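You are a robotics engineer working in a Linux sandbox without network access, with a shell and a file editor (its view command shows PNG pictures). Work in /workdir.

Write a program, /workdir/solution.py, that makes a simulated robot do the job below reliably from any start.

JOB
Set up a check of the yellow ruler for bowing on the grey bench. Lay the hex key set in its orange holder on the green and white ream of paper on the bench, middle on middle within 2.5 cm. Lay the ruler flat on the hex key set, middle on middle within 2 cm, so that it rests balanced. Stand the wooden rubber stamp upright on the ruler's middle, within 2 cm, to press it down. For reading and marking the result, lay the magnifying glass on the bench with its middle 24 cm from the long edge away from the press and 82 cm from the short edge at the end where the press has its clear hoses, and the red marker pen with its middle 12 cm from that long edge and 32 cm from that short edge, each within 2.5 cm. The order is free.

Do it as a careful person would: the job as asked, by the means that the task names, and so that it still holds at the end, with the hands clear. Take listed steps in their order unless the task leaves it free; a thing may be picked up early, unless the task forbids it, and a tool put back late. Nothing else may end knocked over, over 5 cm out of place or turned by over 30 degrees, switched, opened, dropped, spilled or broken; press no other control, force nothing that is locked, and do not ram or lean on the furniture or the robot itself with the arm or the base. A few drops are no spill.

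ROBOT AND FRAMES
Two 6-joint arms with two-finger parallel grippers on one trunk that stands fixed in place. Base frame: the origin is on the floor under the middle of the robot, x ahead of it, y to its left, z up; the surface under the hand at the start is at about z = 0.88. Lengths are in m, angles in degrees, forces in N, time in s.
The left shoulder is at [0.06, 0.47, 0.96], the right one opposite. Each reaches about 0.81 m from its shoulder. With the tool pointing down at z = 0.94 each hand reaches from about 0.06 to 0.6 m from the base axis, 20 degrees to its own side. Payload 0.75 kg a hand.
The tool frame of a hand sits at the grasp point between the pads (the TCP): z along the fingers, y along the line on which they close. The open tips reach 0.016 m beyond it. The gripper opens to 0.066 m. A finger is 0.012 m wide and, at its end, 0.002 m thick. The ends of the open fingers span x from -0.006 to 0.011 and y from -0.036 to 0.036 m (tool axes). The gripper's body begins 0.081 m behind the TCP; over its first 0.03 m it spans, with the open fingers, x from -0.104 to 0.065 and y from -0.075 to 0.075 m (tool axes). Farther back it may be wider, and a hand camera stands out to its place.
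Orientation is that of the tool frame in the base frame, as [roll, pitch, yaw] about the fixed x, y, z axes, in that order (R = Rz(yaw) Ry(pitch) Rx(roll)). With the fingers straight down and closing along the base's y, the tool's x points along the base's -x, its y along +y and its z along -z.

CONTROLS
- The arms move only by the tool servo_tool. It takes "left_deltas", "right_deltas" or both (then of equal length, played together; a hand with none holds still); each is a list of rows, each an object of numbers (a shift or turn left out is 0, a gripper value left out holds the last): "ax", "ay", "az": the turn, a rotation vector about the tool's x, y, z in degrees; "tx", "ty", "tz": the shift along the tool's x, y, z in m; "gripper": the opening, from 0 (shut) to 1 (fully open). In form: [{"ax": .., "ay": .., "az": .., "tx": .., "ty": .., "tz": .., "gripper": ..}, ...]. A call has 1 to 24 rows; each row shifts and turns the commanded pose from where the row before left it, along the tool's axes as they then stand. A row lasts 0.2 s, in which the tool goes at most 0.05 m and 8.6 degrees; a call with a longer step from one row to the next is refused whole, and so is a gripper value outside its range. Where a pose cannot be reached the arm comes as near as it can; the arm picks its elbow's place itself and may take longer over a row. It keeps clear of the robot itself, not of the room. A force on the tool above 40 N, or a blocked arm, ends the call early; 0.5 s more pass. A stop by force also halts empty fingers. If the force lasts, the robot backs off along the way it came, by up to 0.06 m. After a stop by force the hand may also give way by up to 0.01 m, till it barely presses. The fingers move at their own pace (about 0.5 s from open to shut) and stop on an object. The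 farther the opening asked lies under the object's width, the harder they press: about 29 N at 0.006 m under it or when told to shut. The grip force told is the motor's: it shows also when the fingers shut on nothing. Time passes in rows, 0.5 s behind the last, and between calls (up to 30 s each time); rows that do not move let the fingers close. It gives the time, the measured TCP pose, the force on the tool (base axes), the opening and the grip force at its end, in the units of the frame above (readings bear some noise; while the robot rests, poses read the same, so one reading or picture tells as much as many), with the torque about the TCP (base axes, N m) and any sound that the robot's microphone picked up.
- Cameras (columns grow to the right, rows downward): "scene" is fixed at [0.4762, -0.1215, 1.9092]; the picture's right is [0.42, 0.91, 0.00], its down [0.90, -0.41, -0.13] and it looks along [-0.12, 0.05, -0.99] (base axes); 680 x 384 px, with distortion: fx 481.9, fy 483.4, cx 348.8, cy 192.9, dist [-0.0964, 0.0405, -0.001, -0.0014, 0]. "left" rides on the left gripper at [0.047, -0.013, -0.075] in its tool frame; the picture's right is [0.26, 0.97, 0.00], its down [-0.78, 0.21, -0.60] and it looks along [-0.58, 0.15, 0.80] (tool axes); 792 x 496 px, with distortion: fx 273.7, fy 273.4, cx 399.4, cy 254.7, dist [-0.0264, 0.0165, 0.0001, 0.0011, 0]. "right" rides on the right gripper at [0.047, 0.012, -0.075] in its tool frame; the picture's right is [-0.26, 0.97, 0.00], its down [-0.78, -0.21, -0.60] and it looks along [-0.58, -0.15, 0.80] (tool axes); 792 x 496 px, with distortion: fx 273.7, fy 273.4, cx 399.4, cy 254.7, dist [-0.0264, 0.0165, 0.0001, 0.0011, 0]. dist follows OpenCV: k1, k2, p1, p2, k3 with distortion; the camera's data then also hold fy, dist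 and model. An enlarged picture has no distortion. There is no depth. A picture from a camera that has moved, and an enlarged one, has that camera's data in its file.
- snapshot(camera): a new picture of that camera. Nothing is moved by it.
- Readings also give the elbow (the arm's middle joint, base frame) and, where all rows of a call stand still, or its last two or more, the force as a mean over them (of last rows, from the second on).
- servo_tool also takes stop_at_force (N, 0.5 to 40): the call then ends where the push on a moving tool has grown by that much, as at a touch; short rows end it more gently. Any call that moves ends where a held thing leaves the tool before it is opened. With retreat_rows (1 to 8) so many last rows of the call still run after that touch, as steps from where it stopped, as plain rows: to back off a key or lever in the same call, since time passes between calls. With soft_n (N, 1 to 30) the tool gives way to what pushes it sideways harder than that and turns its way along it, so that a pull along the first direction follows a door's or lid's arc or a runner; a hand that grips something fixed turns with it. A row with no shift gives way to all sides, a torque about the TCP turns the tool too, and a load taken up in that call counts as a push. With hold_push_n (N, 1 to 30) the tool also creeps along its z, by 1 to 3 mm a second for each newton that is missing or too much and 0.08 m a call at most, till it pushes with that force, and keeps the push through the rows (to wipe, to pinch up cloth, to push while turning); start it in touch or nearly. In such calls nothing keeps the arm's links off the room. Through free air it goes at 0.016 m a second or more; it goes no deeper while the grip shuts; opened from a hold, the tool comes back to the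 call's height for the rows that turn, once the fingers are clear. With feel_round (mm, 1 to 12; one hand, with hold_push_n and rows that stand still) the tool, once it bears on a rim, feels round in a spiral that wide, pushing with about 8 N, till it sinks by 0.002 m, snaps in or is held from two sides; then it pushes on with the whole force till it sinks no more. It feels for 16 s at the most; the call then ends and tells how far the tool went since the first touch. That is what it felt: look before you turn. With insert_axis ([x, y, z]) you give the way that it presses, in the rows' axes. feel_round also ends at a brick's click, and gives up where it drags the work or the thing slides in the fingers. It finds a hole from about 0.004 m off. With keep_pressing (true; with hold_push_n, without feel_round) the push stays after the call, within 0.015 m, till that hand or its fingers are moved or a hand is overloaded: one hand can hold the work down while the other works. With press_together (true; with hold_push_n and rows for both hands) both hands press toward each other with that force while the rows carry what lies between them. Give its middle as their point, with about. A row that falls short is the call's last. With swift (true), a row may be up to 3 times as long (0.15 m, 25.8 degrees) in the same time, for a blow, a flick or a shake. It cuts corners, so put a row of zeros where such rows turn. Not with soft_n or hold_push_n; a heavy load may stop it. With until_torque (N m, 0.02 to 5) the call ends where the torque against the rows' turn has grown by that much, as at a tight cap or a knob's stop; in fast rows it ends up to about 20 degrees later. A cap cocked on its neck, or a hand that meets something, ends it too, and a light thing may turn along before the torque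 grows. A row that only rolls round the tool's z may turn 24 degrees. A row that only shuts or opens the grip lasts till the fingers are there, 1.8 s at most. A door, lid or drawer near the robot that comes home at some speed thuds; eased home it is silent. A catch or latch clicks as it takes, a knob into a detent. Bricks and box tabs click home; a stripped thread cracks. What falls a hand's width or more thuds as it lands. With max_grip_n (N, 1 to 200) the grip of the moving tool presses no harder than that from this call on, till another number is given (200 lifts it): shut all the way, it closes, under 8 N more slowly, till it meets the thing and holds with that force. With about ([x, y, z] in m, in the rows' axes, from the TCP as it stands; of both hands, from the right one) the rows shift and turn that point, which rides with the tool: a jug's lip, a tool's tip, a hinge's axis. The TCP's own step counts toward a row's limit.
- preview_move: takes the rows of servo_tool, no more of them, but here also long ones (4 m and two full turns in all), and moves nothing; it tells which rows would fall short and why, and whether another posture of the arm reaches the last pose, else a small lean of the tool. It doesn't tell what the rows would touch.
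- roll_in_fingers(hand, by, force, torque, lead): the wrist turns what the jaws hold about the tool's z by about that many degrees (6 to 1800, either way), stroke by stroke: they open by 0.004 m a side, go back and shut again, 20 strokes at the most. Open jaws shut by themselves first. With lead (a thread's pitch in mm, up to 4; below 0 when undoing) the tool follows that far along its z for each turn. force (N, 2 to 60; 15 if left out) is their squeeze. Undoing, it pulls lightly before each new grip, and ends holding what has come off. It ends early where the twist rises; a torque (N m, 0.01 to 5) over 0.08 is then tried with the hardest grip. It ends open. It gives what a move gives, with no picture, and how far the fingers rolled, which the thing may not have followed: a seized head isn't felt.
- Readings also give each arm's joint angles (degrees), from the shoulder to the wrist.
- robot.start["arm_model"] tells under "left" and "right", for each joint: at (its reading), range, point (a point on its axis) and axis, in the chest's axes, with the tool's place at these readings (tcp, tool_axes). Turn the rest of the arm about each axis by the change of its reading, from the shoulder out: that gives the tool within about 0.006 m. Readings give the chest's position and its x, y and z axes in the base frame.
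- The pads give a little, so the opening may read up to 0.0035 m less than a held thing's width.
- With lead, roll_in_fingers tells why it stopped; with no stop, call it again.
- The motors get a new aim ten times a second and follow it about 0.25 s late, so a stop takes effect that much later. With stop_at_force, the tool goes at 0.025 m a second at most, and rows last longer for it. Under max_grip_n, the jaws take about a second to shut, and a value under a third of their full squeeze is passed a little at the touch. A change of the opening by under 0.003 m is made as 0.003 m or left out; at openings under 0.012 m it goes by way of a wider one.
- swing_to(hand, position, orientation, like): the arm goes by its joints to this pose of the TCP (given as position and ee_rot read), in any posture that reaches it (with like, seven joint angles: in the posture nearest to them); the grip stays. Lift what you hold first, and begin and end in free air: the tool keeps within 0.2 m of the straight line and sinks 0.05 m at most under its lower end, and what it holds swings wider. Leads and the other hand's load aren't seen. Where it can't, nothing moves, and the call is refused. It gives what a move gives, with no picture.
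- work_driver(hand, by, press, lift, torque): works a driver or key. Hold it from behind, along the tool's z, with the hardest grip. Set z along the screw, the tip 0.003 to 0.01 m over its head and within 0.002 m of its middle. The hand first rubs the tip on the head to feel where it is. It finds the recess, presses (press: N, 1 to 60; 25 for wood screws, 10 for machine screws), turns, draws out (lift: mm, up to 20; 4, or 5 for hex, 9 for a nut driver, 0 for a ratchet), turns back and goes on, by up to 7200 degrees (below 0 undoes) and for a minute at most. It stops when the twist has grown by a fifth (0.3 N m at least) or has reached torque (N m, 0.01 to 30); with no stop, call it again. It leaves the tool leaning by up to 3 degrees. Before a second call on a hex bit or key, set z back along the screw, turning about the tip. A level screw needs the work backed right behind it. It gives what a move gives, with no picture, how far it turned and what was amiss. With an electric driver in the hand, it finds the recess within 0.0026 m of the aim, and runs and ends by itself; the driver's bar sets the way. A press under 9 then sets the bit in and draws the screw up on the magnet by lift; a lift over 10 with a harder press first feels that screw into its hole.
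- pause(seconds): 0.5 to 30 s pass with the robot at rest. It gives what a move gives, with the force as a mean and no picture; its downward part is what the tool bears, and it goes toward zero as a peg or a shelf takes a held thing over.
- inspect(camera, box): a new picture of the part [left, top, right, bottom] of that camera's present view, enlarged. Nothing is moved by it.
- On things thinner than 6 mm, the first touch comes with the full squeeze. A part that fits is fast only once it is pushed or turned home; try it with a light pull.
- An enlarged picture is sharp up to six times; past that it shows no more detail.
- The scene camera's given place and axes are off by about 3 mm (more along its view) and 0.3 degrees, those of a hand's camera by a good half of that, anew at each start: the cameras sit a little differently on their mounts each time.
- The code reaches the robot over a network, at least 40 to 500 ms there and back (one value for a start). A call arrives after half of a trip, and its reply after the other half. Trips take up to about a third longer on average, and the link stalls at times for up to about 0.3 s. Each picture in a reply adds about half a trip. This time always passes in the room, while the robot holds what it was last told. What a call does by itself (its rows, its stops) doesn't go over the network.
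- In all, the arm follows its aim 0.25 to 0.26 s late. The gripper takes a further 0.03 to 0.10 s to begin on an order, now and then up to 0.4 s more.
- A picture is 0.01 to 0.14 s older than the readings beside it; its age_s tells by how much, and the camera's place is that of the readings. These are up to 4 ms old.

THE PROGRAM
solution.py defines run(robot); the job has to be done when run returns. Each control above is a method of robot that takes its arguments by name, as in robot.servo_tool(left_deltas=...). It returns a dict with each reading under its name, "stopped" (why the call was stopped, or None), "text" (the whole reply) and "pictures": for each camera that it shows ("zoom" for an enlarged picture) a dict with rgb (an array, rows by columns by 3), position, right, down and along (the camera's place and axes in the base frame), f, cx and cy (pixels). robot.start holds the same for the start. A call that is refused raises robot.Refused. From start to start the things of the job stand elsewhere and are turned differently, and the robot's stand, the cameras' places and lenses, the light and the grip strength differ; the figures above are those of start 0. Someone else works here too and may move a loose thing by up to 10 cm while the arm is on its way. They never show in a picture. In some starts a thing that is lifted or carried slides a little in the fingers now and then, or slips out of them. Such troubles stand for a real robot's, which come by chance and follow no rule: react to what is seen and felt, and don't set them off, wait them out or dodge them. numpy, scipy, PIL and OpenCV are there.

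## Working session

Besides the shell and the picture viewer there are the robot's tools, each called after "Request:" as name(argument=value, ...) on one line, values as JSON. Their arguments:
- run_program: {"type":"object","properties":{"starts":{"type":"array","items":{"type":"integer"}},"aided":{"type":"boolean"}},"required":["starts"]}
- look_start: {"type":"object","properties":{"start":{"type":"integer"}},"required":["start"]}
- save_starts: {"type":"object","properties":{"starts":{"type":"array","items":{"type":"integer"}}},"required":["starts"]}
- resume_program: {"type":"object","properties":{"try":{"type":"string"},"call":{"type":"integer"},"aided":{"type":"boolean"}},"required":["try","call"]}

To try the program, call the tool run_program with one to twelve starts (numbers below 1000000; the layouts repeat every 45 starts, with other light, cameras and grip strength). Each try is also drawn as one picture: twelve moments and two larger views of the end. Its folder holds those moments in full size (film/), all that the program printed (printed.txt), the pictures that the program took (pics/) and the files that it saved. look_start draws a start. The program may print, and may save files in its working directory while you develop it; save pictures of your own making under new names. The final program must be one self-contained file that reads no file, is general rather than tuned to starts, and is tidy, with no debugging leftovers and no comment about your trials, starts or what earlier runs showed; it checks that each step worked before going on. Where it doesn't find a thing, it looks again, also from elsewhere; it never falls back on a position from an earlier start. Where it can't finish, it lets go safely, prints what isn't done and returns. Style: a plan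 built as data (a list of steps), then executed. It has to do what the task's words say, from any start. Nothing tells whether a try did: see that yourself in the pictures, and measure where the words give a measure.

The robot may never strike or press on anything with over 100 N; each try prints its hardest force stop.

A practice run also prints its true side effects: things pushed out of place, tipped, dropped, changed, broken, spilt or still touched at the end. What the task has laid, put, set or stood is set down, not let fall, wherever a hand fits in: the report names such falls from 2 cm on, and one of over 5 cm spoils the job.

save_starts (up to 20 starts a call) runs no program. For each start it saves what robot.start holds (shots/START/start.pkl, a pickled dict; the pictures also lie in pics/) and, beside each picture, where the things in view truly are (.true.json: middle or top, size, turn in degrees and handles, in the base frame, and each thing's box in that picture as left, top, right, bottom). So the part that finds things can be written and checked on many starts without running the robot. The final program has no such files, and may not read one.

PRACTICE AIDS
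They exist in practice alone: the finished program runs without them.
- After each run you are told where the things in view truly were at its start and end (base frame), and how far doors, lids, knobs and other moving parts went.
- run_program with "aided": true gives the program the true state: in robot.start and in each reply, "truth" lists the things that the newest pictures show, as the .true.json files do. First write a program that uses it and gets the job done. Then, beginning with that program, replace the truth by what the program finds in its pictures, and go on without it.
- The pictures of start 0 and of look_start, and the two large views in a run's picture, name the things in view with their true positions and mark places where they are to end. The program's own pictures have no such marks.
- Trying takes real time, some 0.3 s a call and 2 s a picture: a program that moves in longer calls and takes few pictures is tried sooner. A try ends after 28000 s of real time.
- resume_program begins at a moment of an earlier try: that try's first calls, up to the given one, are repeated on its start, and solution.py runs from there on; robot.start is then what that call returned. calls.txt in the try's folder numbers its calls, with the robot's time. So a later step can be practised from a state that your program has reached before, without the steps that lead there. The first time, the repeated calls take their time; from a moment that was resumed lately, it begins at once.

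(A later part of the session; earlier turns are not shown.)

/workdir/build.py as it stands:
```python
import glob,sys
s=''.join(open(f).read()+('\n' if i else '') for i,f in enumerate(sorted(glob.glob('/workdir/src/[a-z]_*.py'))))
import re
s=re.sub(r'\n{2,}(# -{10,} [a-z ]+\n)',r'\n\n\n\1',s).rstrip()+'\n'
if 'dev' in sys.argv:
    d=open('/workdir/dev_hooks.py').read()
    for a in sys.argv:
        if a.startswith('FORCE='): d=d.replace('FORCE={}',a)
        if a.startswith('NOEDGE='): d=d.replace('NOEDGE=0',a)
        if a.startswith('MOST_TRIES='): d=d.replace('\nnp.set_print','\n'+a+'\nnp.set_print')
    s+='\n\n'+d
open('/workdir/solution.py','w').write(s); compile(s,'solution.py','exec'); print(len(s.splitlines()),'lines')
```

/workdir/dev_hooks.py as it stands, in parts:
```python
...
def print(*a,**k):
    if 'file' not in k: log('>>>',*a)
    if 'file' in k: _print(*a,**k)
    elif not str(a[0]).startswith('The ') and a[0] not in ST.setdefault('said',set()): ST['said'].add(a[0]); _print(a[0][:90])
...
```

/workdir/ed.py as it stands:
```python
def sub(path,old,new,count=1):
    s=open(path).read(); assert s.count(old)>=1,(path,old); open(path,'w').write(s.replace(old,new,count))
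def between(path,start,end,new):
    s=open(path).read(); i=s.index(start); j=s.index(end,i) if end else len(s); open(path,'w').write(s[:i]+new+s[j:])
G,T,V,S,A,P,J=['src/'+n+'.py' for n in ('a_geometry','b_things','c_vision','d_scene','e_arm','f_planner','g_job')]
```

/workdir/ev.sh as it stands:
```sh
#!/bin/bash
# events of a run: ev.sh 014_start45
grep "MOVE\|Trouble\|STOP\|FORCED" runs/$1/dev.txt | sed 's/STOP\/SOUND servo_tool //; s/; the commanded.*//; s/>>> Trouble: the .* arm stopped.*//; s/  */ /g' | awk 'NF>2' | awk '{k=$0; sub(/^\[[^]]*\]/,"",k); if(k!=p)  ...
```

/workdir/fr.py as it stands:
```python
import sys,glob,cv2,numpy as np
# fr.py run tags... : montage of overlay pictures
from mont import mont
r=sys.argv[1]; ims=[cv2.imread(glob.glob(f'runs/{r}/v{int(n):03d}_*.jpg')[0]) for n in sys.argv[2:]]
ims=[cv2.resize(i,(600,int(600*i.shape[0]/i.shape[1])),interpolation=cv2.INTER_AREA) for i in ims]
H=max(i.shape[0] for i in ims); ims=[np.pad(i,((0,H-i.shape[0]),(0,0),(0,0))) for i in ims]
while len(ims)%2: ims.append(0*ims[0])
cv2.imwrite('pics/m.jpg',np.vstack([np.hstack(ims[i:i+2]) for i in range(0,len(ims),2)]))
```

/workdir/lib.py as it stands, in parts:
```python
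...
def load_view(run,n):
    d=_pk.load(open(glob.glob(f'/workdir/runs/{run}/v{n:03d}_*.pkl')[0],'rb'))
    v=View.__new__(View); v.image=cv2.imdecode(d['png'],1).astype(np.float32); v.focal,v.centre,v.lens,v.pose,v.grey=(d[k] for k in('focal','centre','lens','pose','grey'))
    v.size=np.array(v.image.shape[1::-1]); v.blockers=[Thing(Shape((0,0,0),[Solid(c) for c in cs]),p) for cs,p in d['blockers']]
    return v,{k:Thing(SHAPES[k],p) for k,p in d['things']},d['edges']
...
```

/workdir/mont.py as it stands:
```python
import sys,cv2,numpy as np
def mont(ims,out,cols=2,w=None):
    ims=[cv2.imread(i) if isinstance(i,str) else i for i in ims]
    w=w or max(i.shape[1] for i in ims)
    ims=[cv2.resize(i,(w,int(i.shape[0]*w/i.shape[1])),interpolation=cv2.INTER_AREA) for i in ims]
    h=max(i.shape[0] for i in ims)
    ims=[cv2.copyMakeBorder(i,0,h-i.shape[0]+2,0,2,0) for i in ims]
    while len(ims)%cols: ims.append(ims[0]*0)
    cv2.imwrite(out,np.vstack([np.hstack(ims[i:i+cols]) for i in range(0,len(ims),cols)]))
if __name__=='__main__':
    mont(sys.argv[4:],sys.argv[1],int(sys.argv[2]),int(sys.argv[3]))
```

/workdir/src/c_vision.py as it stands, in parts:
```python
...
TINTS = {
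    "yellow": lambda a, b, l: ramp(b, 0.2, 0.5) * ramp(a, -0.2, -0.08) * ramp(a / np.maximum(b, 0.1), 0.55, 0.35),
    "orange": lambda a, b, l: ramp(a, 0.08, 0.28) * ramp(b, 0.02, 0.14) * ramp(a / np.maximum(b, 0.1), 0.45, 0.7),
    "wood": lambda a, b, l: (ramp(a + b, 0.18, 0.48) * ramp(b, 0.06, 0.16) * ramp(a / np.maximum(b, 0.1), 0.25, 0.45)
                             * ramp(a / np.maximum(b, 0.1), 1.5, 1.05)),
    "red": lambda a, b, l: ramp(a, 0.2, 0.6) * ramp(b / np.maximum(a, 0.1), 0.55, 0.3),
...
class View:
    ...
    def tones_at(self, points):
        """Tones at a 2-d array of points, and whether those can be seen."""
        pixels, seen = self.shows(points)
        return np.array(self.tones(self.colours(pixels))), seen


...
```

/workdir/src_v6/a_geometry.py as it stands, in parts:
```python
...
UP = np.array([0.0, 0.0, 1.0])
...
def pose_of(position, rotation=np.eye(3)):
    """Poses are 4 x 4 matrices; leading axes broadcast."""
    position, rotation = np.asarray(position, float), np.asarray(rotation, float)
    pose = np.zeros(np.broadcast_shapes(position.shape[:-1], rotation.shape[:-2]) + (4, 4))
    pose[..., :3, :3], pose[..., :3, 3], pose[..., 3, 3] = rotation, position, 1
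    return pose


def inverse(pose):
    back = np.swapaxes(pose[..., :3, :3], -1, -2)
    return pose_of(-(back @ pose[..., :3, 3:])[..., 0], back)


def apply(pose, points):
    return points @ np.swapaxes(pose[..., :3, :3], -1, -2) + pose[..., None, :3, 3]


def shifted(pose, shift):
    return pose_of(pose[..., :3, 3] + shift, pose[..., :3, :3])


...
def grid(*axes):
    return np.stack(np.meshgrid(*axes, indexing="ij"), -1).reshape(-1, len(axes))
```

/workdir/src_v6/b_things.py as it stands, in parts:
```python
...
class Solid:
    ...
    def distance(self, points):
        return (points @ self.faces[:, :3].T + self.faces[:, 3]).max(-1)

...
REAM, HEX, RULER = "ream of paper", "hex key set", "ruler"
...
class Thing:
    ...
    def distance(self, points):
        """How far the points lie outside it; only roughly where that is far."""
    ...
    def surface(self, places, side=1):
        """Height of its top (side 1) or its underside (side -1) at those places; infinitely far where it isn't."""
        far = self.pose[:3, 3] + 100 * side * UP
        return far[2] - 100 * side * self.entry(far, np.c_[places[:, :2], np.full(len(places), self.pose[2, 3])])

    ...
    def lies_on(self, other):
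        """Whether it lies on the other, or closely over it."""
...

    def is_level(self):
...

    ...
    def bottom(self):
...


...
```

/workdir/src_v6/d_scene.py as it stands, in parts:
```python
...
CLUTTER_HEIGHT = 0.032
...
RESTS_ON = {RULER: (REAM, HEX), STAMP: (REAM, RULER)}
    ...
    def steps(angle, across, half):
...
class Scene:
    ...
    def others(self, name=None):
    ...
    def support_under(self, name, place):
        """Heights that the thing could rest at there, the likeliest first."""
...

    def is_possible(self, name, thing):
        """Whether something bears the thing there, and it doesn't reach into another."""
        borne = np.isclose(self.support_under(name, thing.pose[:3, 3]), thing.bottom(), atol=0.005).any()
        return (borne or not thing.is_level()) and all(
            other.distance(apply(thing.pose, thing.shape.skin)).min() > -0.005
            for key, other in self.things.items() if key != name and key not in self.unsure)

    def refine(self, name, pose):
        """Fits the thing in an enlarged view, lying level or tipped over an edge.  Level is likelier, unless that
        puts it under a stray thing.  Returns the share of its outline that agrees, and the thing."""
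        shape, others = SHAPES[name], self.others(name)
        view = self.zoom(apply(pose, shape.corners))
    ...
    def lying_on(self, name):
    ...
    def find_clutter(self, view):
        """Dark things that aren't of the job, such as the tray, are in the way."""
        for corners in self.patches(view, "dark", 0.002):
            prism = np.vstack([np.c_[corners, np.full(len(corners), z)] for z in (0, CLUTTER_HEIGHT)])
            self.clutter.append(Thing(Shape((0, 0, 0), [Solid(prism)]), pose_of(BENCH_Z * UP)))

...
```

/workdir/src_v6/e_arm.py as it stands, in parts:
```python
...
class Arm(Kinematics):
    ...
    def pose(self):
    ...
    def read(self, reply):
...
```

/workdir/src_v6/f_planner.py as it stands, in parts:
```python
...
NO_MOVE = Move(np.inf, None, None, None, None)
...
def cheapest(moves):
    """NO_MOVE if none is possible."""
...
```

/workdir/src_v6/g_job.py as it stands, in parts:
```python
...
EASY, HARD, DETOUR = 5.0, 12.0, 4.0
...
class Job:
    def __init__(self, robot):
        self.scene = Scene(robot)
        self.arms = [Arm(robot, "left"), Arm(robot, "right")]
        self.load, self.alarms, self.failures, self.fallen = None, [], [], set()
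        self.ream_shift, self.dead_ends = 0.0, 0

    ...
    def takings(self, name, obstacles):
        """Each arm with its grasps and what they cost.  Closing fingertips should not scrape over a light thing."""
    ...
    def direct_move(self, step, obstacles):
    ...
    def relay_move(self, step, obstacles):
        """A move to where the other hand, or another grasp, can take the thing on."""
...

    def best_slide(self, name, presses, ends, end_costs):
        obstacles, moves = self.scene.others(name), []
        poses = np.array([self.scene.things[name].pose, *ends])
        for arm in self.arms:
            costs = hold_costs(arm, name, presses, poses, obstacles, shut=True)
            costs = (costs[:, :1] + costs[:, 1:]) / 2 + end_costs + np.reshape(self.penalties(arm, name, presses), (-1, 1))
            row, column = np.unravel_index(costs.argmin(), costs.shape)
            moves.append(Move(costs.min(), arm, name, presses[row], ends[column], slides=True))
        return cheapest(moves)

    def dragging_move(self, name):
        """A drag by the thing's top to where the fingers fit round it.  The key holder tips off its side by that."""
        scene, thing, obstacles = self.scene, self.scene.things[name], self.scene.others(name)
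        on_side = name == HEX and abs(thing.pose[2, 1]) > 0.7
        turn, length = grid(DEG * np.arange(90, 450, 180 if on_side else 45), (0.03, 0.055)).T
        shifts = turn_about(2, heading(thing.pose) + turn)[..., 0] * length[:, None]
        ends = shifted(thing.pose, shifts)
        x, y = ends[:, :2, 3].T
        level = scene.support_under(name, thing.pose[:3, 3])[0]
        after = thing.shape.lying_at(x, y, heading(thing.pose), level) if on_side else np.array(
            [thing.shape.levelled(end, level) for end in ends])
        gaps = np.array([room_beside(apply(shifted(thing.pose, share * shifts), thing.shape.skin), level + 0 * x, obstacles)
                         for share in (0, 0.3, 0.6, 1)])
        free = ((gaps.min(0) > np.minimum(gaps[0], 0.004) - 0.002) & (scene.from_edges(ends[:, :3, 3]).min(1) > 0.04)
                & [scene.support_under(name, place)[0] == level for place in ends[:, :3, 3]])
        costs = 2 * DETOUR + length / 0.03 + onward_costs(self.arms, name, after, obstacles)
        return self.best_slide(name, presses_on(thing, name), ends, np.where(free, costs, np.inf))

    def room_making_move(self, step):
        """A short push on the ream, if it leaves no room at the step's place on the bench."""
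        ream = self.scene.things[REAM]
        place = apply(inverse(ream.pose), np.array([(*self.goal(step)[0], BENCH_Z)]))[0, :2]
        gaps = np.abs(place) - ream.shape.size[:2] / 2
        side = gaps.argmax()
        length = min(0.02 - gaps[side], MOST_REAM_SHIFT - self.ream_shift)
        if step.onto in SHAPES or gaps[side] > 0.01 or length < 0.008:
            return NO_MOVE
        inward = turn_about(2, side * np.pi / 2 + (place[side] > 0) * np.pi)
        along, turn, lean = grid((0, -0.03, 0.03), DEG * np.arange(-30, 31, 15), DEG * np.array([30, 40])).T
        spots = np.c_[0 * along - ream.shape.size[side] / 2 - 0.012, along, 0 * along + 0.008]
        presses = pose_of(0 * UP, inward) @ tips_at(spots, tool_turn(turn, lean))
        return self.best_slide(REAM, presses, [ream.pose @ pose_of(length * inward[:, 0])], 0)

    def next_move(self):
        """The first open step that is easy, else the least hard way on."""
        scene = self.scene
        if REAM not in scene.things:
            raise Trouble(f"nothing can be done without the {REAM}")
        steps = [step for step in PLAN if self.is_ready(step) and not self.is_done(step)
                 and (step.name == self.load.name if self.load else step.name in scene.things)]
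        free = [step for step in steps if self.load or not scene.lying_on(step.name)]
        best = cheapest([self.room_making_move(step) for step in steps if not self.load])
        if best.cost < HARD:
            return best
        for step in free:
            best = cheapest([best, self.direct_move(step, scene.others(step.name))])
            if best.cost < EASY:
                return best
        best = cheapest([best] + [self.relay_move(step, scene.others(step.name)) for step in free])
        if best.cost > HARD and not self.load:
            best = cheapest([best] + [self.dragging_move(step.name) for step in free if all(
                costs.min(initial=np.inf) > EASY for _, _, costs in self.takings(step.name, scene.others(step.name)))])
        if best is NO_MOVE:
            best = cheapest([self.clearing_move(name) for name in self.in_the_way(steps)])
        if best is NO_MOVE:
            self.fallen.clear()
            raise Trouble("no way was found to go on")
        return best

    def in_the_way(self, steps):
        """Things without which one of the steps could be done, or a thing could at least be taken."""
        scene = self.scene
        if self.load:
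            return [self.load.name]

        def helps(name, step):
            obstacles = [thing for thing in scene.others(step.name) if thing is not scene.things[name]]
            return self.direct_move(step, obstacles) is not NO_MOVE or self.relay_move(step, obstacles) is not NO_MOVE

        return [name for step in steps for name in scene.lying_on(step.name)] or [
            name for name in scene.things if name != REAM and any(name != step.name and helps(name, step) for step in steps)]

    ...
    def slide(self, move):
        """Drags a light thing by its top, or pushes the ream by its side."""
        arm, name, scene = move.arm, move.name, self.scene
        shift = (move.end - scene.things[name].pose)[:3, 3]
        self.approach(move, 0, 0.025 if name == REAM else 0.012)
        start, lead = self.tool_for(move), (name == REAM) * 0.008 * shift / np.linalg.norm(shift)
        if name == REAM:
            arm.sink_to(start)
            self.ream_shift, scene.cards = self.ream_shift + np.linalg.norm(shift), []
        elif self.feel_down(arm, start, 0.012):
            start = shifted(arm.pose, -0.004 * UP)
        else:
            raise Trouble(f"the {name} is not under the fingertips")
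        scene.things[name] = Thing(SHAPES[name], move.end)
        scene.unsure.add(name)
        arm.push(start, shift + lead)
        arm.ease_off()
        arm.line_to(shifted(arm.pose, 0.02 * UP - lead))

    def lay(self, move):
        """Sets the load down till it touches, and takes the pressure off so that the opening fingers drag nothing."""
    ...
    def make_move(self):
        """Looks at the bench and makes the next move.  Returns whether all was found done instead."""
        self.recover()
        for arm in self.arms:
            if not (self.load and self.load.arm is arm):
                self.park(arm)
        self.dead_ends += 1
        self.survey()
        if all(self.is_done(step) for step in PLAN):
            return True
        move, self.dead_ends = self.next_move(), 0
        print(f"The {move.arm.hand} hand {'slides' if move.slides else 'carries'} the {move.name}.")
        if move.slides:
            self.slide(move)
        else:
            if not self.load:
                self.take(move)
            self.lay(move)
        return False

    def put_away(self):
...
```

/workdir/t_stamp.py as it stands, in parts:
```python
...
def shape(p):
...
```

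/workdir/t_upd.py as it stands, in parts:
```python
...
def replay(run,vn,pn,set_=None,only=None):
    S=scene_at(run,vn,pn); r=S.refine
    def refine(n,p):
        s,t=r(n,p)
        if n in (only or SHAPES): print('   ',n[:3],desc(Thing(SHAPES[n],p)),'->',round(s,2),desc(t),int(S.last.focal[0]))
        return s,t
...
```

View /workdir/pics/m.jpg

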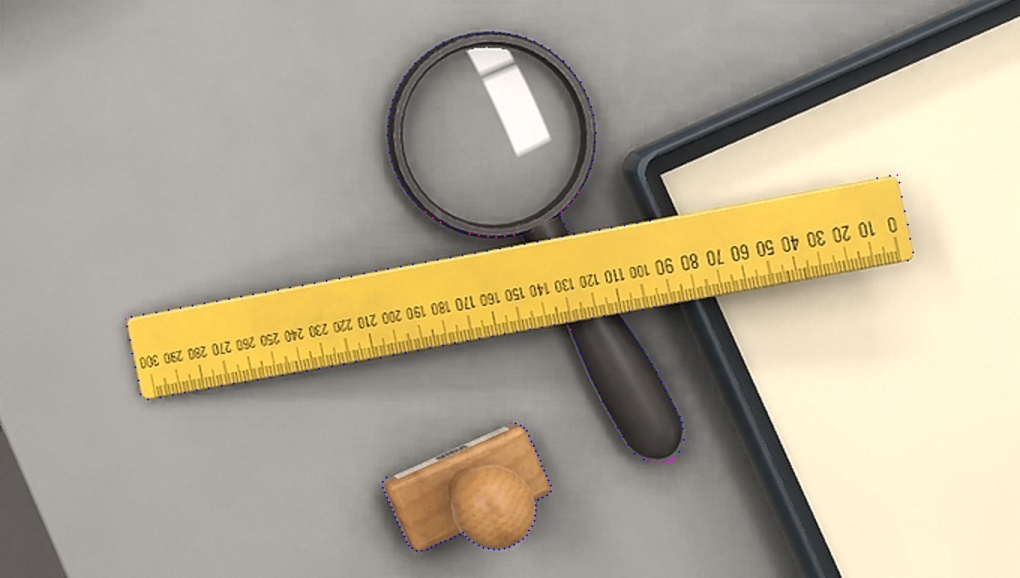

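```bash
cd /workdir && ./ev.sh 029_start196; grep -n "SLIDE" runs/029_start196/dev.txt | head -1; awk '/SLIDE/{c++} c==1' runs/029_start196/dev.txt | cut -c1-170 | tail -32; grep "survey" runs/029_start196/dev.txt | sed 's/rul.*hex/ hex/' | cut -c1-150
```

```text
[10 t4] MOVE magnifying glass right cost 1.7 lean 23 up 1 roll 0 s 8 to [ 459.2 -400.5 889. ] yaw 43
[69 t84] MOVE hex key set left cost 5.1 lean 23 up 1 roll -11 s -15 to [400.3 -51.5 946.5] yaw -37
[92 t142] stopped in row 10 (left hand): the held thing left the tool
[104 t152] MOVE marker pen left cost 7.2 lean -7 up 1 roll 0 s 52 to [343.2 111.1 889.2] yaw -177
[170 t251] MOVE hex key set left cost 15.3 SLIDE lean 20 up 1 roll 0 s -1 to [387.8 134.2 894. ] yaw -3
[221 t332] MOVE hex key set left cost 15.4 SLIDE lean 35 up 1 roll 0 s -6 to [389.6 137.2 894. ] yaw -3
[273 t412] MOVE hex key set left cost 15.1 SLIDE lean 0 up 1 roll 0 s 2 to [389.8 142.6 894. ] yaw -3
[324 t490] MOVE hex key set left cost 1.6 lean 30 up 1 roll 0 s -16 to [400.3 -51.5 946.5] yaw -57
[382 t560] MOVE marker pen left cost 0.6 lean 15 up 1 roll 0 s 19 to [343.8 99.1 889.2] yaw 163
[407 t595] stopped in row 10 (left hand): the held thing left the tool
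[419 t604] MOVE marker pen left cost 0.7 lean 15 up 1 roll 0 s 19 to [343.8 99.1 889.2] yaw 163
[477 t672] MOVE ruler right cost 0.1 lean 7 up 1 roll 0 s 3 to [401.2 -51.2 962. ] yaw 53
[532 t734] MOVE rubber stamp right cost 0.2 lean 23 up 1 roll 0 s -0 to [ 400.3 -51. 1002.5] yaw 43
[555 t766] >>> Trouble: the ruler is not where it was.
[569 t771] MOVE rubber stamp right cost 0.1 lean 23 up 1 roll 0 s -0 to [ 400.3 -51. 1002.5] yaw 43
147:[170 t251] MOVE hex key set left cost 15.3 SLIDE lean 20 up 1 roll 0 s -1 to [387.8 134.2 894. ] yaw -3
[170 t251] MOVE hex key set left cost 15.3 SLIDE lean 20 up 1 roll 0 s -1 to [387.8 134.2 894. ] yaw -3
[170 t251] >>> The left hand slides the hex key set.
[171 t282]     grip 0.0 -> 0.0 f 25.3 moved [ 0.9 -0.9  1.1  0.2 -0.2  0.1]
[173 t288]   travelled left off [ 0.9 -0.9 48.8 -0.1 -0.2  0. ] q [-45.  18.  82. -14.  64.  36.]
[174 t288]     check v32 {'rea': 0.98, 'rul': 1.0, 'rub': 0.98, 'mag': 1.0}
[175 t288]   look v33 reach 27 share 0.82 moved [ 0.9 -0.6  0.5 -0.   0.2  0. ] sd [1.3 1.4 0.9 0.5 0.3 0.3] grey [183. 192. 189.]
[175 t288]     shares {'rea': 0.39, 'hex': 0.89, 'mar': 0.64} target moved [ 0.1 -0.3  0.2]
[176 t291]   travelled left off [ 1.8  0.4 25.  -0.  -0.2  0.2] q [-45.  18.  85. -14.  60.  37.]
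[177 t291]     check v34 {'rea': 0.98, 'rul': 1.0, 'rub': 0.98, 'mag': 1.0}
[178 t291]   look v35 reach 20 share 0.79 moved [-0.1 -0.2 -0.6 -0.  -0.   0.1] sd [0.9 1.1 0.7 0.4 0.3 0.3] grey [175. 183. 180.]
[178 t291]     shares {'rea': 0.67, 'hex': 0.87, 'mar': 0.53} target moved [ 0.1 -0.1 -0.2]
[179 t292]       line [-1.6 -0.3  0. ] off [ 0.7 -0.  -0.6 -0.1 -0.   0.1]
[179 t292]     settled in 1 [ 0.7 -0.  -0.6 -0.1 -0.   0.1] trim [0. 0. 0. 0. 0. 0.]
[180 t294]       line [-0.2  0.  -8.2] off [ 0.2 -0.4  1.7 -0.   0.  -0.2]
[181 t295]       line [-0.3  0.4 -9.9] off [ 0.4 -0.6  1.8 -0.1  0.  -0.2]
[182 t296]       line [ -0.5   0.6 -10. ] off [ 0.2 -0.5  1.5 -0.1  0.  -0.1]
[183 t297]       line [-0.4  0.5 -9.7] off [ 0.1 -0.6  1.4 -0.2  0.  -0.2]
[184 t297]   look v36 reach 21 share 0.79 moved [-0.  -0.  -0.2  0.   0.   0.1] sd [0.7 0.8 0.7 0.4 0.2 0.3] grey [178. 186. 183.]
[184 t297]     shares {'hex': 0.89, 'mar': 0.66} target moved [ 0.1 -0.2 -0.1]
[185 t298]       line [0.  0.5 0. ] off [-0.2 -0.   0.4  0.   0.3 -0.1]
[185 t298]     settled in 1 [-0.2 -0.   0.4  0.   0.3 -0.1] trim [0. 0. 0. 0. 0. 0.]
[186 t299]       line [ 0.2  0.  -5.7] off [ 0.3 -0.1  1.4 -0.3 -0.3  0.1]
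[187 t300]       line [-0.3  0.1  0. ] off [-0.1 -0.2  0.8  0.1  0.2 -0. ]
[187 t300]     settled in 1 [-0.1 -0.2  0.8  0.1  0.2 -0. ] trim [0. 0. 0. 0. 0. 0.]
[193 t307]     touch z [10.2  7.8  7.3  5.4  4.8  4.7  4.7] xy [ 0.9 -1.2]
[209 t324]       line [ 0.  0. 20.] off [ 1.1 -0.7 -1.6  0.1  0.1 -0. ]
[211 t331]   travelled left off [-1.3 -1.7 -0.7  0.1 -0.1 -0.1] q [-79. -30. 107.  -2. 103. -11.]
[221 t332] survey v37  rea:0.400,-0.052,0.880,3 rul:0.405,-0.241,0.880,0 rub:0.534,-0.299,0.880,0 mag:0.462,-0.399,0.880,43 mar:0.346,0.111,0.880,-179 hex:0.386,0.082,0.8
[221 t332]    miss {'hex': 135, 'mar': 12, 'mag': 4}
[10 t4] survey v1  rea:0.400,-0.051,0.880,3 hex:0.390,0.099,0.880,0 rul:0.405,-0.241,0.880,0 rub:0.534,-0.299,0.880,0 mag:0.338,-0.436,0.880,-0 mar:0.
[69 t84] survey v13  rea:0.400,-0.052,0.880,3 hex:0.390,0.099,0.880,0 rul:0.405,-0.241,0.880,0 rub:0.534,-0.299,0.880,0 mar:0.429,0.354,0.880,-0 mag:0
[104 t152] survey v20  rea:0.400,-0.052,0.880,3  hex:0.386,0.080,0.880,-4
[170 t251] survey v31  rea:0.400,-0.052,0.880,3  hex:0.384,0.079,0.880,-3 mar:0.346,0.109,0.880,-177
[221 t332] survey v37  rea:0.400,-0.052,0.880,3  hex:0.386,0.082,0.880,-3
[273 t412] survey v43  rea:0.400,-0.052,0.880,3  hex:0.387,0.088,0.880,-3
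[324 t490] survey v49  rea:0.400,-0.051,0.880,3  hex:0.388,0.107,0.880,-4 mar:0.347,0.158,0.880,178
[382 t560] survey v60  rea:0.400,-0.051,0.880,3  hex:0.401,-0.051,0.932,-57
[419 t604] survey v66  rea:0.400,-0.051,0.880,3  hex:0.401,-0.051,0.932,-57 mar:0.316,0.146,0.880,-173
[477 t672] survey v77  rea:0.400,-0.051,0.880,3  hex:0.401,-0.051,0.932,-57 mar:0.343,0.096,0.880,163
[532 t734] survey v88  rea:0.400,-0.051,0.880,3 rub:0.534,-0.299,0.880,0 mag:0.462,-0.399,0.880,43 hex:0.401,-0.051,0.932,-57 mar:0.343,0.096,0.880,16
[569 t771] survey v96  rea:0.400,-0.051,0.880,3 mag:0.462,-0.399,0.880,43 hex:0.401,-0.051,0.932,-57 mar:0.343,0.096,0.880,163 rul:0.400,-0.051,0.961,
[598 t809] survey v102  rea:0.400,-0.051,0.880,3 mag:0.462,-0.399,0.880,43 hex:0.401,-0.051,0.932,-57 mar:0.343,0.096,0.880,163 rul:0.401,-0.051,0.961
```

```bash
cd /workdir && grep -l "SLIDE" runs/*/dev.txt | while read f; do echo $f $(grep "MOVE.*SLIDE" $f | awk '{print $4}' | tr '\n' ' '); done; python3 -c "
import json;d=json.load(open('shots/9/pics/000_scene.true.json'));print([t for t in (d if isinstance(d,list) else d['things']) if 'hex' in t['name']])" 2>&1 | cut -c1-600
```

```text
runs/018_start119/dev.txt ream
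runs/018_start68/dev.txt ream
runs/018_start71/dev.txt ruler
runs/018_start78/dev.txt ruler
runs/020_start94/dev.txt hex hex hex hex hex hex hex hex hex hex hex hex hex hex hex hex hex hex hex hex hex hex hex hex
runs/020_start98/dev.txt ruler
runs/020_start99/dev.txt hex hex
runs/022_start100/dev.txt magnifying magnifying
runs/023_start114/dev.txt ream
runs/023_start116/dev.txt ruler
runs/024_start120/dev.txt ream
runs/024_start122/dev.txt ream
runs/024_start158/dev.txt ream
runs/025_start123/dev.txt ruler
runs/028_start161/dev.txt ruler
runs/028_start164/dev.txt ream ream
runs/028_start168/dev.txt ruler
runs/029_start196/dev.txt hex hex hex
[{'name': 'hex key set', 'centre': [0.48, 0.141, 0.894], 'size': [0.105, 0.036, 0.028], 'yaw': 180.0, 'tilt': 0, 'foot_top_z': [0.88, 0.908], 'box': [410, 252, 437, 290]}]
```

```bash
cd /workdir && cp -r src src_v7 && cat > p1.py <<'E'
exec(open('ed.py').read())
between(S,'    def is_possible(','    def refine(','''    def is_possible(self, name, thing):
        """Whether something bears the thing there, it doesn't reach into another, and it hasn't got under one."""
        borne = np.isclose(self.support_under(name, thing.pose[:3, 3]), thing.bottom(), atol=0.005).any()
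        above = self.lying_on(name) if name in self.things and name not in self.unsure else []
        skin = apply(thing.pose, thing.shape.skin)
        return ((borne or not thing.is_level()) and all(other.distance(skin).min() > -0.02 for other in self.clutter)
                and all(other.distance(skin).min() > -0.005
                        and (key in above or name in RESTS_ON.get(key, (REAM,)) or not other.lies_on(thing))
                        for key, other in self.things.items() if key != name and key not in self.unsure))

''')
sub(S,'for z in (0, CLUTTER_HEIGHT)])','for z in (-CLUTTER_HEIGHT, CLUTTER_HEIGHT)])')
sub(J,'self.ream_shift, self.dead_ends = 0.0, 0','self.ream_shift, self.dead_ends, self.cleared = 0.0, 0, None')
sub(J,'''    def best_slide(self, name, presses, ends, end_costs):
        obstacles, moves = self.scene.others(name), []
        poses = np.array([self.scene.things[name].pose, *ends])
''','''    def best_slide(self, name, presses, ends, end_costs, obstacles):
        poses, moves = np.array([self.scene.things[name].pose, *ends]), []
''')
sub(J,'def dragging_move(self, name):','def dragging_move(self, step, obstacles):')
sub(J,'scene, thing, obstacles = self.scene, self.scene.things[name], self.scene.others(name)\n','scene, name, thing = self.scene, step.name, self.scene.things[step.name]\n        if any(costs.min(initial=np.inf) < EASY for _, _, costs in self.takings(name, obstacles)):\n            return NO_MOVE\n')
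sub(J,'for share in (0, 0.3, 0.6, 1)])','for share in np.linspace(0, 1, 12)])')
sub(J,'ends, np.where(free, costs, np.inf))','ends, np.where(free, costs, np.inf), obstacles)')
sub(J,'[ream.pose @ pose_of(length * inward[:, 0])], 0)','[ream.pose @ pose_of(length * inward[:, 0])], 0, self.scene.others(REAM))')
sub(J,'''        """The first open step that is easy, else the least hard way on."""''','''        """The first open step that is easy, else the least hard way on.  What was just cleared away waits its turn."""''')
sub(J,'''        free = [step for step in steps if self.load''','''        steps = [step for step in steps if step.name != self.cleared] or steps
        free = [step for step in steps if self.load''')
sub(J,'''            best = cheapest([best] + [self.dragging_move(step.name) for step in free if all(
                costs.min(initial=np.inf) > EASY for _, _, costs in self.takings(step.name, scene.others(step.name)))])
''','''            best = cheapest([best] + [self.dragging_move(step, scene.others(step.name)) for step in free])
''')
sub(J,'''for name in self.in_the_way(steps)])
''','''for name in self.in_the_way(steps)])
            self.cleared = best.name
''')
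sub(J,'''            return self.direct_move(step, obstacles) is not NO_MOVE or self.relay_move(step, obstacles) is not NO_MOVE
''','''            return any(way(step, obstacles) is not NO_MOVE for way in (self.direct_move, self.relay_move, self.dragging_move))
''')
sub(J,'''"""Things without which one of the steps could be done, or a thing could at least be taken."""''','''"""Things without which there would be a way on with one of the steps."""''')
sub(J,'''            self.lay(move)
        return False''','''            self.lay(move)
            self.cleared = self.cleared if self.cleared == move.name else None
        return False''')
sub(J,'start = shifted(arm.pose, -0.004 * UP)','start = shifted(arm.pose, -(0.01 if name == HEX else 0.004) * UP)')
E
python3 p1.py && grep -n "dragging_move" t_*.py | head; python3 t_upd.py 029_start190:52 rul | tail -12; python3 build.py dev
```

```text
    rul [ 437. -202.  882.] rpy [  0.   0. 168.] -> 0.45 [ 423. -197.  898.] rpy [ -2.   6. 168.] 1804
    rul [ 540. -225.  882.] rpy [  0.   0. 168.] -> 0.49 [ 530. -221.  909.] rpy [ -3.  10. 168.] 1788
    rul [ 482. -211.  902.] rpy [  3.  -8. -12.] -> 0.76 [ 482. -211.  902.] rpy [  3.  -8. -12.] 1804
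    rul [ 487. -212.  882.] rpy [  0.   0. 168.] -> 0.76 [ 482. -211.  902.] rpy [ -3.   8. 168.] 1804
    rul [ 437. -202.  882.] rpy [  0.   0. 168.] -> 0.45 [ 423. -197.  898.] rpy [ -2.   6. 168.] 1804
    rul [ 540. -225.  882.] rpy [  0.   0. 168.] -> 0.49 [ 530. -221.  909.] rpy [ -3.  10. 168.] 1788
rea [421. 108. 906.] rpy [0. 0. 4.]
rub [ 433. -277.  919.] rpy [  0.   0. 180.]
mar [390. 295. 889.] rpy [ 0.  0. 14.]
mag [ 505. -205.  889.] rpy [  0.   0. -85.]
hex [422. 107. 946.] rpy [ 0.  0. 94.]
rul [ 482. -211.  902.] rpy [  3.  -8. -12.]
1942 lines
```

```bash
cd /workdir && cat > p1.py <<'E'
exec(open('ed.py').read())
between(T,'    def lies_on(','    def is_level(','''    def lies_on(self, other):
        """Whether it lies on the other, or closely over it, by more than a few millimetres."""
        underside = self.underside()
        tops = np.array([other.surface(underside + shift) for shift in grid((-0.003, 0.003), (-0.003, 0.003), [0])])
        return (np.abs(underside[:, 2] - tops - 0.012) < 0.018).all(0).sum() > 3

''')
E
python3 p1.py && python3 t_upd.py 029_start190:52 rul | tail -1; python3 build.py dev; sed -n '176,182p;304,313p' runs/029_start189/calls.txt | cut -c1-80; sed -n '304,313p' runs/029_start190/calls.txt | cut -c1-80
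```

```text
rul [ 482. -211.  902.] rpy [  3.  -8. -12.]
1943 lines
176 277.5 s servo_tool
177 279.0 s servo_tool
178 280.8 s servo_tool
179 286.5 s servo_tool
180 288.8 s servo_tool
181 289.9 s swing_to
182 290.2 s snapshot
304 435.4 s servo_tool
305 436.9 s servo_tool
306 442.4 s servo_tool
307 444.0 s servo_tool
308 445.4 s servo_tool
309 451.0 s servo_tool
310 453.0 s servo_tool
311 454.0 s swing_to
312 454.3 s snapshot
313 454.8 s inspect
```

Request:
resume_program(try="029_start189", call=181)

```text
start 189: the program ran to its end; ended at 1471 s after 759 calls; force stops 0; side effects: none; picture: runs/030_start189/film.png
truly, at the start (base frame, m): hex key set middle [0.48, 0.141, 0.894], turned -180.0 degrees; ream of paper middle [0.52, -0.01, 0.906], turned 180.0 degrees; ruler middle [0.461, -0.218, 0.881], turned -180.0 degrees; rubber stamp middle [0.351, -0.376, 0.919], turned -180.0 degrees; magnifying glass middle [0.427, -0.458, 0.889], turned -180.0 degrees; layout bench top [0.62, -0.33, 0.88], turned -180.0 degrees; marker pen middle [0.442, 0.204, 0.889], turned -180.0 degrees
truly, at the end (base frame, m): hex key set middle [0.52, -0.01, 0.946], turned 130.0 degrees; ream of paper middle [0.52, -0.01, 0.906], turned 180.0 degrees; ruler middle [0.52, -0.011, 0.962], turned -132.0 degrees; rubber stamp middle [0.521, -0.01, 1.002], turned -140.0 degrees; magnifying glass middle [0.503, -0.349, 0.889], turned -110.0 degrees; layout bench top [0.62, -0.33, 0.88], turned -180.0 degrees; marker pen middle [0.389, 0.149, 0.89], turned -30.0 degrees
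truly, parts that move: air blast knob turns from -120 (shut) to 120 (open) degrees: 0 at the start, 0 to 0 on the way, 0 at the end
All is done.
```

Request:
resume_program(try="029_start190", call=311)

```text
start 190: the program ran to its end; ended at 749 s after 209 calls; force stops 0; side effects: none; picture: runs/031_start190/film.png
truly, at the start (base frame, m): hex key set middle [0.398, 0.314, 0.894], turned 180.0 degrees; ream of paper middle [0.422, 0.11, 0.906], turned -176.0 degrees; ruler middle [0.401, -0.05, 0.881], turned 180.0 degrees; rubber stamp middle [0.434, -0.279, 0.919], turned 180.0 degrees; magnifying glass middle [0.423, -0.411, 0.889], turned 180.0 degrees; layout bench top [0.62, -0.18, 0.88], turned 180.0 degrees; marker pen middle [0.379, 0.494, 0.889], turned 180.0 degrees; finished work tray middle [0.665, -0.345, 0.895], turned -90.0 degrees; gold flower proof card middle [0.665, -0.345, 0.884], its own corners [[0.56, -0.197, 0.884], [0.56, -0.494, 0.884], [0.77, -0.494, 0.884], [0.77, -0.197, 0.884]], 100% lying open
truly, at the end (base frame, m): hex key set middle [0.43, 0.11, 0.946], turned 101.0 degrees; ream of paper middle [0.422, 0.11, 0.906], turned -176.0 degrees; ruler middle [0.427, 0.111, 0.962], turned -136.0 degrees; rubber stamp middle [0.436, 0.113, 1.002], turned 101.0 degrees; magnifying glass middle [0.506, -0.206, 0.889], turned 95.0 degrees; layout bench top [0.62, -0.18, 0.88], turned 180.0 degrees; marker pen middle [0.39, 0.298, 0.889], turned -166.0 degrees
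Trouble: no way was found to go on.
Trouble: the ruler doesn't touch down.
All is done.
```

Request:
resume_program(try="029_start196", call=160)

```text
start 196: the program ran to its end; ended at 752 s after 377 calls; force stops 0; side effects: none; picture: runs/032_start196/film.png
truly, at the start (base frame, m): hex key set middle [0.387, 0.099, 0.894], turned -180.0 degrees; ream of paper middle [0.397, -0.051, 0.906], turned -177.0 degrees; ruler middle [0.4, -0.241, 0.881], turned -180.0 degrees; rubber stamp middle [0.529, -0.3, 0.919], turned -180.0 degrees; magnifying glass middle [0.331, -0.437, 0.889], turned -180.0 degrees; layout bench top [0.57, -0.38, 0.88], turned -180.0 degrees; marker pen middle [0.427, 0.355, 0.889], turned -180.0 degrees; blank blue card middle [0.62, 0.145, 0.88], its own corners [[0.52, 0.297, 0.88], [0.51, 0.0, 0.88], [0.72, -0.007, 0.88], [0.73, 0.29, 0.88]], 100% lying open
truly, at the end (base frame, m): hex key set middle [0.397, -0.053, 0.946], turned 123.0 degrees; ream of paper middle [0.397, -0.051, 0.906], turned -177.0 degrees; ruler middle [0.398, -0.051, 0.962], turned -128.0 degrees; rubber stamp middle [0.397, -0.051, 1.002], turned -137.0 degrees; magnifying glass middle [0.455, -0.401, 0.889], turned -137.0 degrees; layout bench top [0.57, -0.38, 0.88], turned -180.0 degrees; marker pen middle [0.343, 0.095, 0.889], turned -17.0 degrees
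Trouble: the left arm stopped in row 11 (left hand): the held thing left the tool; the com
All is done.
```

```bash
cd /workdir && for r in 030_start189 031_start190 032_start196; do ./ev.sh $r; done; grep "survey" runs/030_start189/dev.txt | sed 's/rea.*hex:/ hex:/; s/rul.*mar:/ mar:/; s/mag.*//' | cut -c1-110
```

```text
[14 t292] MOVE marker pen left cost 6.1 lean 30 up 1 roll 0 s 51 to [600. 250. 889.2] yaw 160
[79 t432] MOVE hex key set left cost 9.1 SLIDE lean 90 up 0 roll -51 s 2 to [464.1 168.1 898. ] yaw -1
[127 t504] MOVE hex key set left cost 9.1 SLIDE lean -90 up 0 roll -89 s 2 to [464.3 198.3 898. ] yaw -1
[171 t571] MOVE hex key set left cost 9.2 SLIDE lean 90 up 0 roll -12 s 0 to [464. 232.1 898. ] yaw -2
[216 t640] MOVE hex key set left cost 9.2 SLIDE lean -90 up 0 roll -47 s 1 to [465.7 265.8 898. ] yaw -3
[259 t707] MOVE hex key set left cost 9.4 SLIDE lean 90 up 0 roll 27 s -1 to [466. 235.4 898. ] yaw -3
[301 t772] MOVE hex key set left cost 9.4 SLIDE lean 125 up 0 roll -73 s -7 to [468.9 203.2 898. ] yaw -3
[341 t834] MOVE hex key set left cost 9.5 SLIDE lean -90 up 0 roll -7 s 0 to [477. 231. 898.] yaw -3
[389 t908] MOVE hex key set left cost 9.6 SLIDE lean 125 up 0 roll -32 s -4 to [477.9 203.9 898. ] yaw -2
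[432 t974] MOVE hex key set left cost 9.6 SLIDE lean 90 up 0 roll 67 s -2 to [482.3 174.3 898. ] yaw -3
[475 t1044] MOVE hex key set left cost 9.8 SLIDE lean 125 up 0 roll 8 s 1 to [487.7 201.2 898. ] yaw -2
[519 t1112] MOVE hex key set left cost 1.2 lean 38 up 1 roll 0 s -17 to [514.2 -7.4 946.5] yaw -50
[573 t1192] MOVE marker pen left cost 0.2 lean 15 up 1 roll 0 s -1 to [383.2 153.4 889.2] yaw 150
[638 t1290] MOVE ruler right cost 0.9 lean 38 up 1 roll 0 s -3 to [514.1 -6.8 962. ] yaw 50
[697 t1378] MOVE rubber stamp right cost 1.3 lean 45 up 1 roll 0 s -2 to [ 514.1 -7.4 1002.5] yaw 40
[34 t516] >>> Trouble: no way was found to go on.
[48 t516] MOVE ruler right cost 3.6 lean 38 up 1 roll 0 s 48 to [421.5 108.6 962. ] yaw -136
[97 t596] >>> Trouble: the ruler doesn't touch down.
[104 t603] MOVE ruler right cost 0.7 lean 42 up 1 roll -0 s 49 to [424.2 108.3 962. ] yaw -136
[148 t649] MOVE rubber stamp right cost 2.5 lean 60 up 1 roll 0 s -2 to [ 427.1 111.6 1002.5] yaw 94
[22 t254] MOVE marker pen left cost 5.4 lean 7 up 1 roll 0 s 48 to [520. 300. 889.2] yaw 160
[79 t366] MOVE hex key set left cost 9.9 SLIDE lean 20 up 1 roll 0 s -1 to [387. 108.3 894. ] yaw -3
[124 t444] MOVE hex key set left cost 2.0 lean 23 up 1 roll 0 s -15 to [400.4 -51.5 946.5] yaw -57
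[145 t473] stopped in row 11 (left hand): the held thing left the tool
[157 t484] MOVE hex key set left cost 2.9 lean 23 up 1 roll 0 s -15 to [400.4 -51.5 946.5] yaw -57
[216 t553] MOVE marker pen left cost 0.4 lean 15 up 1 roll 0 s 19 to [344.1 99.1 889.2] yaw 163
[276 t628] MOVE ruler right cost 0.1 lean 7 up 1 roll 0 s 3 to [400.9 -52.7 962. ] yaw 53
[330 t692] MOVE rubber stamp right cost 0.2 lean 23 up 1 roll 0 s -0 to [ 401.9 -50.8 1002.5] yaw 43
[14 t292] survey v1   hex:0.464,0.138,0.880,-1RP[90.  0.]  mar:0.379,0.152,0.880,50
[79 t432] survey v13   hex:0.464,0.138,0.880,-1RP[90.  0.]  mar:0.605,0.251,0.880,160
[127 t504] survey v19   hex:0.464,0.168,0.880,-1RP[90.  0.]  mar:0.605,0.251,0.880,160
[171 t571] survey v25   hex:0.463,0.202,0.880,-2RP[90.  0.]  mar:0.605,0.251,0.880,160
[216 t640] survey v31   hex:0.464,0.236,0.880,-3RP[90.  0.]  mar:0.605,0.251,0.880,160
[259 t707] survey v37   hex:0.468,0.265,0.880,-3RP[90.  0.]  mar:0.605,0.251,0.880,160
[301 t772] survey v43   hex:0.470,0.233,0.880,-3RP[90.  0.]  mar:0.605,0.251,0.880,160
[341 t834] survey v49   hex:0.475,0.201,0.880,-3RP[90.  0.]  mar:0.605,0.251,0.880,160
[389 t908] survey v55   hex:0.479,0.234,0.880,-2RP[90.  0.]  mar:0.605,0.251,0.880,160
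[432 t974] survey v61   hex:0.484,0.204,0.880,-3RP[90.  0.]  mar:0.605,0.251,0.880,160
[475 t1044] survey v67   hex:0.487,0.171,0.880,-2RP[90.  0.]  mar:0.605,0.251,0.880,160
[519 t1112] survey v73   hex:0.488,0.198,0.880,-2
[573 t1192] survey v84   hex:0.515,-0.006,0.932,-50
[638 t1290] survey v95   hex:0.514,-0.007,0.932,-50 mar:0.382,0.152,0.880,151
[697 t1378] survey v107   hex:0.514,-0.007,0.932,-50 mar:0.382,0.152,0.880,151 rul:0.514,-0.007,0.961,48
[759 t1448] survey v118   hex:0.514,-0.007,0.932,-49 mar:0.382,0.152,0.880,151 rul:0.514,-0.007,0.961,48 rub:0
```

```bash
cd /workdir && ls runs/030_start189 | grep "v0\(1[4-8]\|6[89]\|7[0-7]\).*jpg" | tr '\n' ' '; python3 fr.py 030_start189 15 18 69 72 75 78
```

```text
v014_check.jpg v015_hand.jpg v016_check.jpg v017_hand.jpg v018_hand.jpg v068_check.jpg v069_hand.jpg v070_check.jpg v071_hand.jpg v072_hand.jpg v073_scene.jpg v074_check.jpg v075_hand.jpg v076_check.jpg v077_hand.jpg 
```

View /workdir/pics/m.jpg

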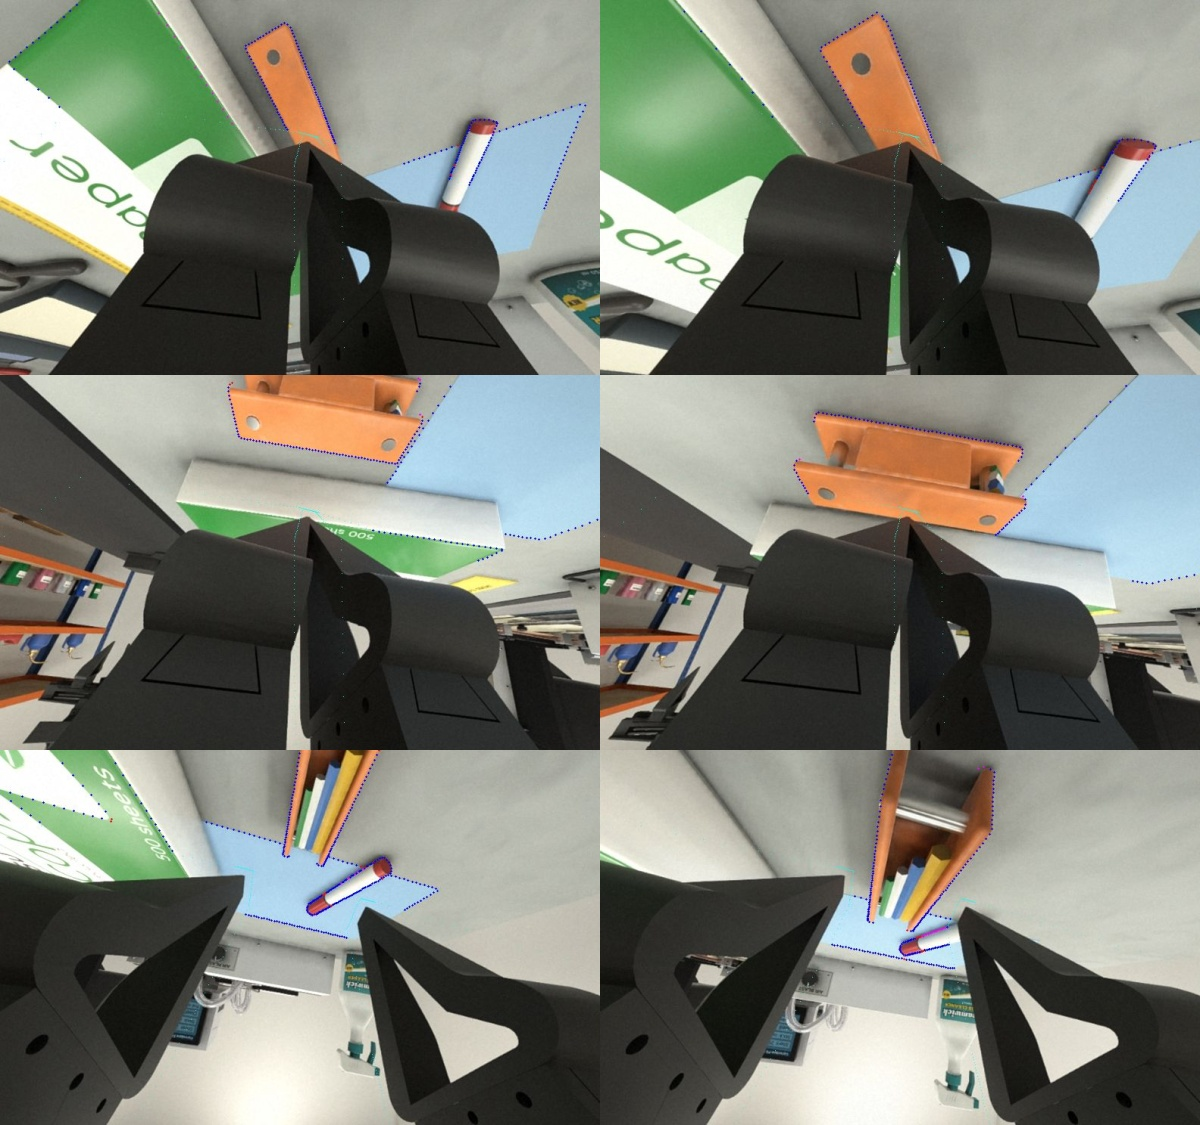

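```bash
cd /workdir && cat > t_x.py <<'E'
from lib import *
for run in ('030_start189','020_start94','020_start99'):
  for f in sorted(glob.glob(f'runs/{run}/v*_hand.pkl')):
    n=int(f.split('/')[-1][1:4])
    try: v,th,_=load_view(run,n)
    except Exception as e: continue
    t=th.get(HEX)
    if not t or abs(t.pose[2,1])<.7: continue
    eye=apply(inverse(t.pose),v.eye[None])[0]; side=np.sign(eye[2]); ob=(abs(eye[2])-.014)/np.linalg.norm(eye)
    spots=apply(t.pose,grid(np.linspace(-.02,.02,9),np.linspace(-.008,.008,5),[.014*side]))
    tones,seen=v.tones_at(spots[None])
    if ob>.05 and seen.mean()>.3: print(run,n,'world side y %+.1f'%(side*t.pose[1,2]),'ob %.2f seen %.2f orange %.2f'%(ob,seen.mean(),(TINTS['orange'](*tones)[seen]>.5).mean()),'spread %.2f'%np.std(tones[0][seen]))
E
python3 t_x.py | head -70
```

```text
030_start189 4 world side y +1.0 ob 0.59 seen 1.00 orange 1.00 spread 0.01
030_start189 6 world side y +1.0 ob 0.69 seen 1.00 orange 1.00 spread 0.01
030_start189 7 world side y +1.0 ob 0.77 seen 0.71 orange 1.00 spread 0.01
030_start189 27 world side y +1.0 ob 0.14 seen 1.00 orange 1.00 spread 0.02
030_start189 29 world side y +1.0 ob 0.19 seen 1.00 orange 1.00 spread 0.01
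030_start189 30 world side y +1.0 ob 0.20 seen 1.00 orange 1.00 spread 0.01
030_start189 33 world side y -1.0 ob 0.14 seen 1.00 orange 0.42 spread 0.14
030_start189 35 world side y -1.0 ob 0.16 seen 0.98 orange 0.32 spread 0.19
030_start189 36 world side y -1.0 ob 0.18 seen 0.87 orange 0.33 spread 0.21
030_start189 39 world side y +1.0 ob 0.16 seen 1.00 orange 1.00 spread 0.01
030_start189 41 world side y +1.0 ob 0.21 seen 1.00 orange 1.00 spread 0.01
030_start189 42 world side y +1.0 ob 0.23 seen 1.00 orange 1.00 spread 0.01
030_start189 51 world side y -1.0 ob 0.17 seen 1.00 orange 0.33 spread 0.17
030_start189 53 world side y -1.0 ob 0.21 seen 1.00 orange 0.29 spread 0.20
030_start189 54 world side y -1.0 ob 0.22 seen 1.00 orange 0.29 spread 0.21
030_start189 57 world side y +1.0 ob 0.33 seen 0.73 orange 1.00 spread 0.01
030_start189 59 world side y +1.0 ob 0.42 seen 1.00 orange 1.00 spread 0.01
030_start189 60 world side y +1.0 ob 0.45 seen 1.00 orange 1.00 spread 0.01
030_start189 63 world side y +1.0 ob 0.07 seen 1.00 orange 1.00 spread 0.03
030_start189 65 world side y +1.0 ob 0.11 seen 0.82 orange 1.00 spread 0.02
030_start189 66 world side y +1.0 ob 0.11 seen 0.71 orange 1.00 spread 0.01
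030_start189 69 world side y +1.0 ob 0.46 seen 0.84 orange 1.00 spread 0.01
030_start189 71 world side y +1.0 ob 0.59 seen 1.00 orange 1.00 spread 0.01
030_start189 72 world side y +1.0 ob 0.62 seen 1.00 orange 1.00 spread 0.01
```

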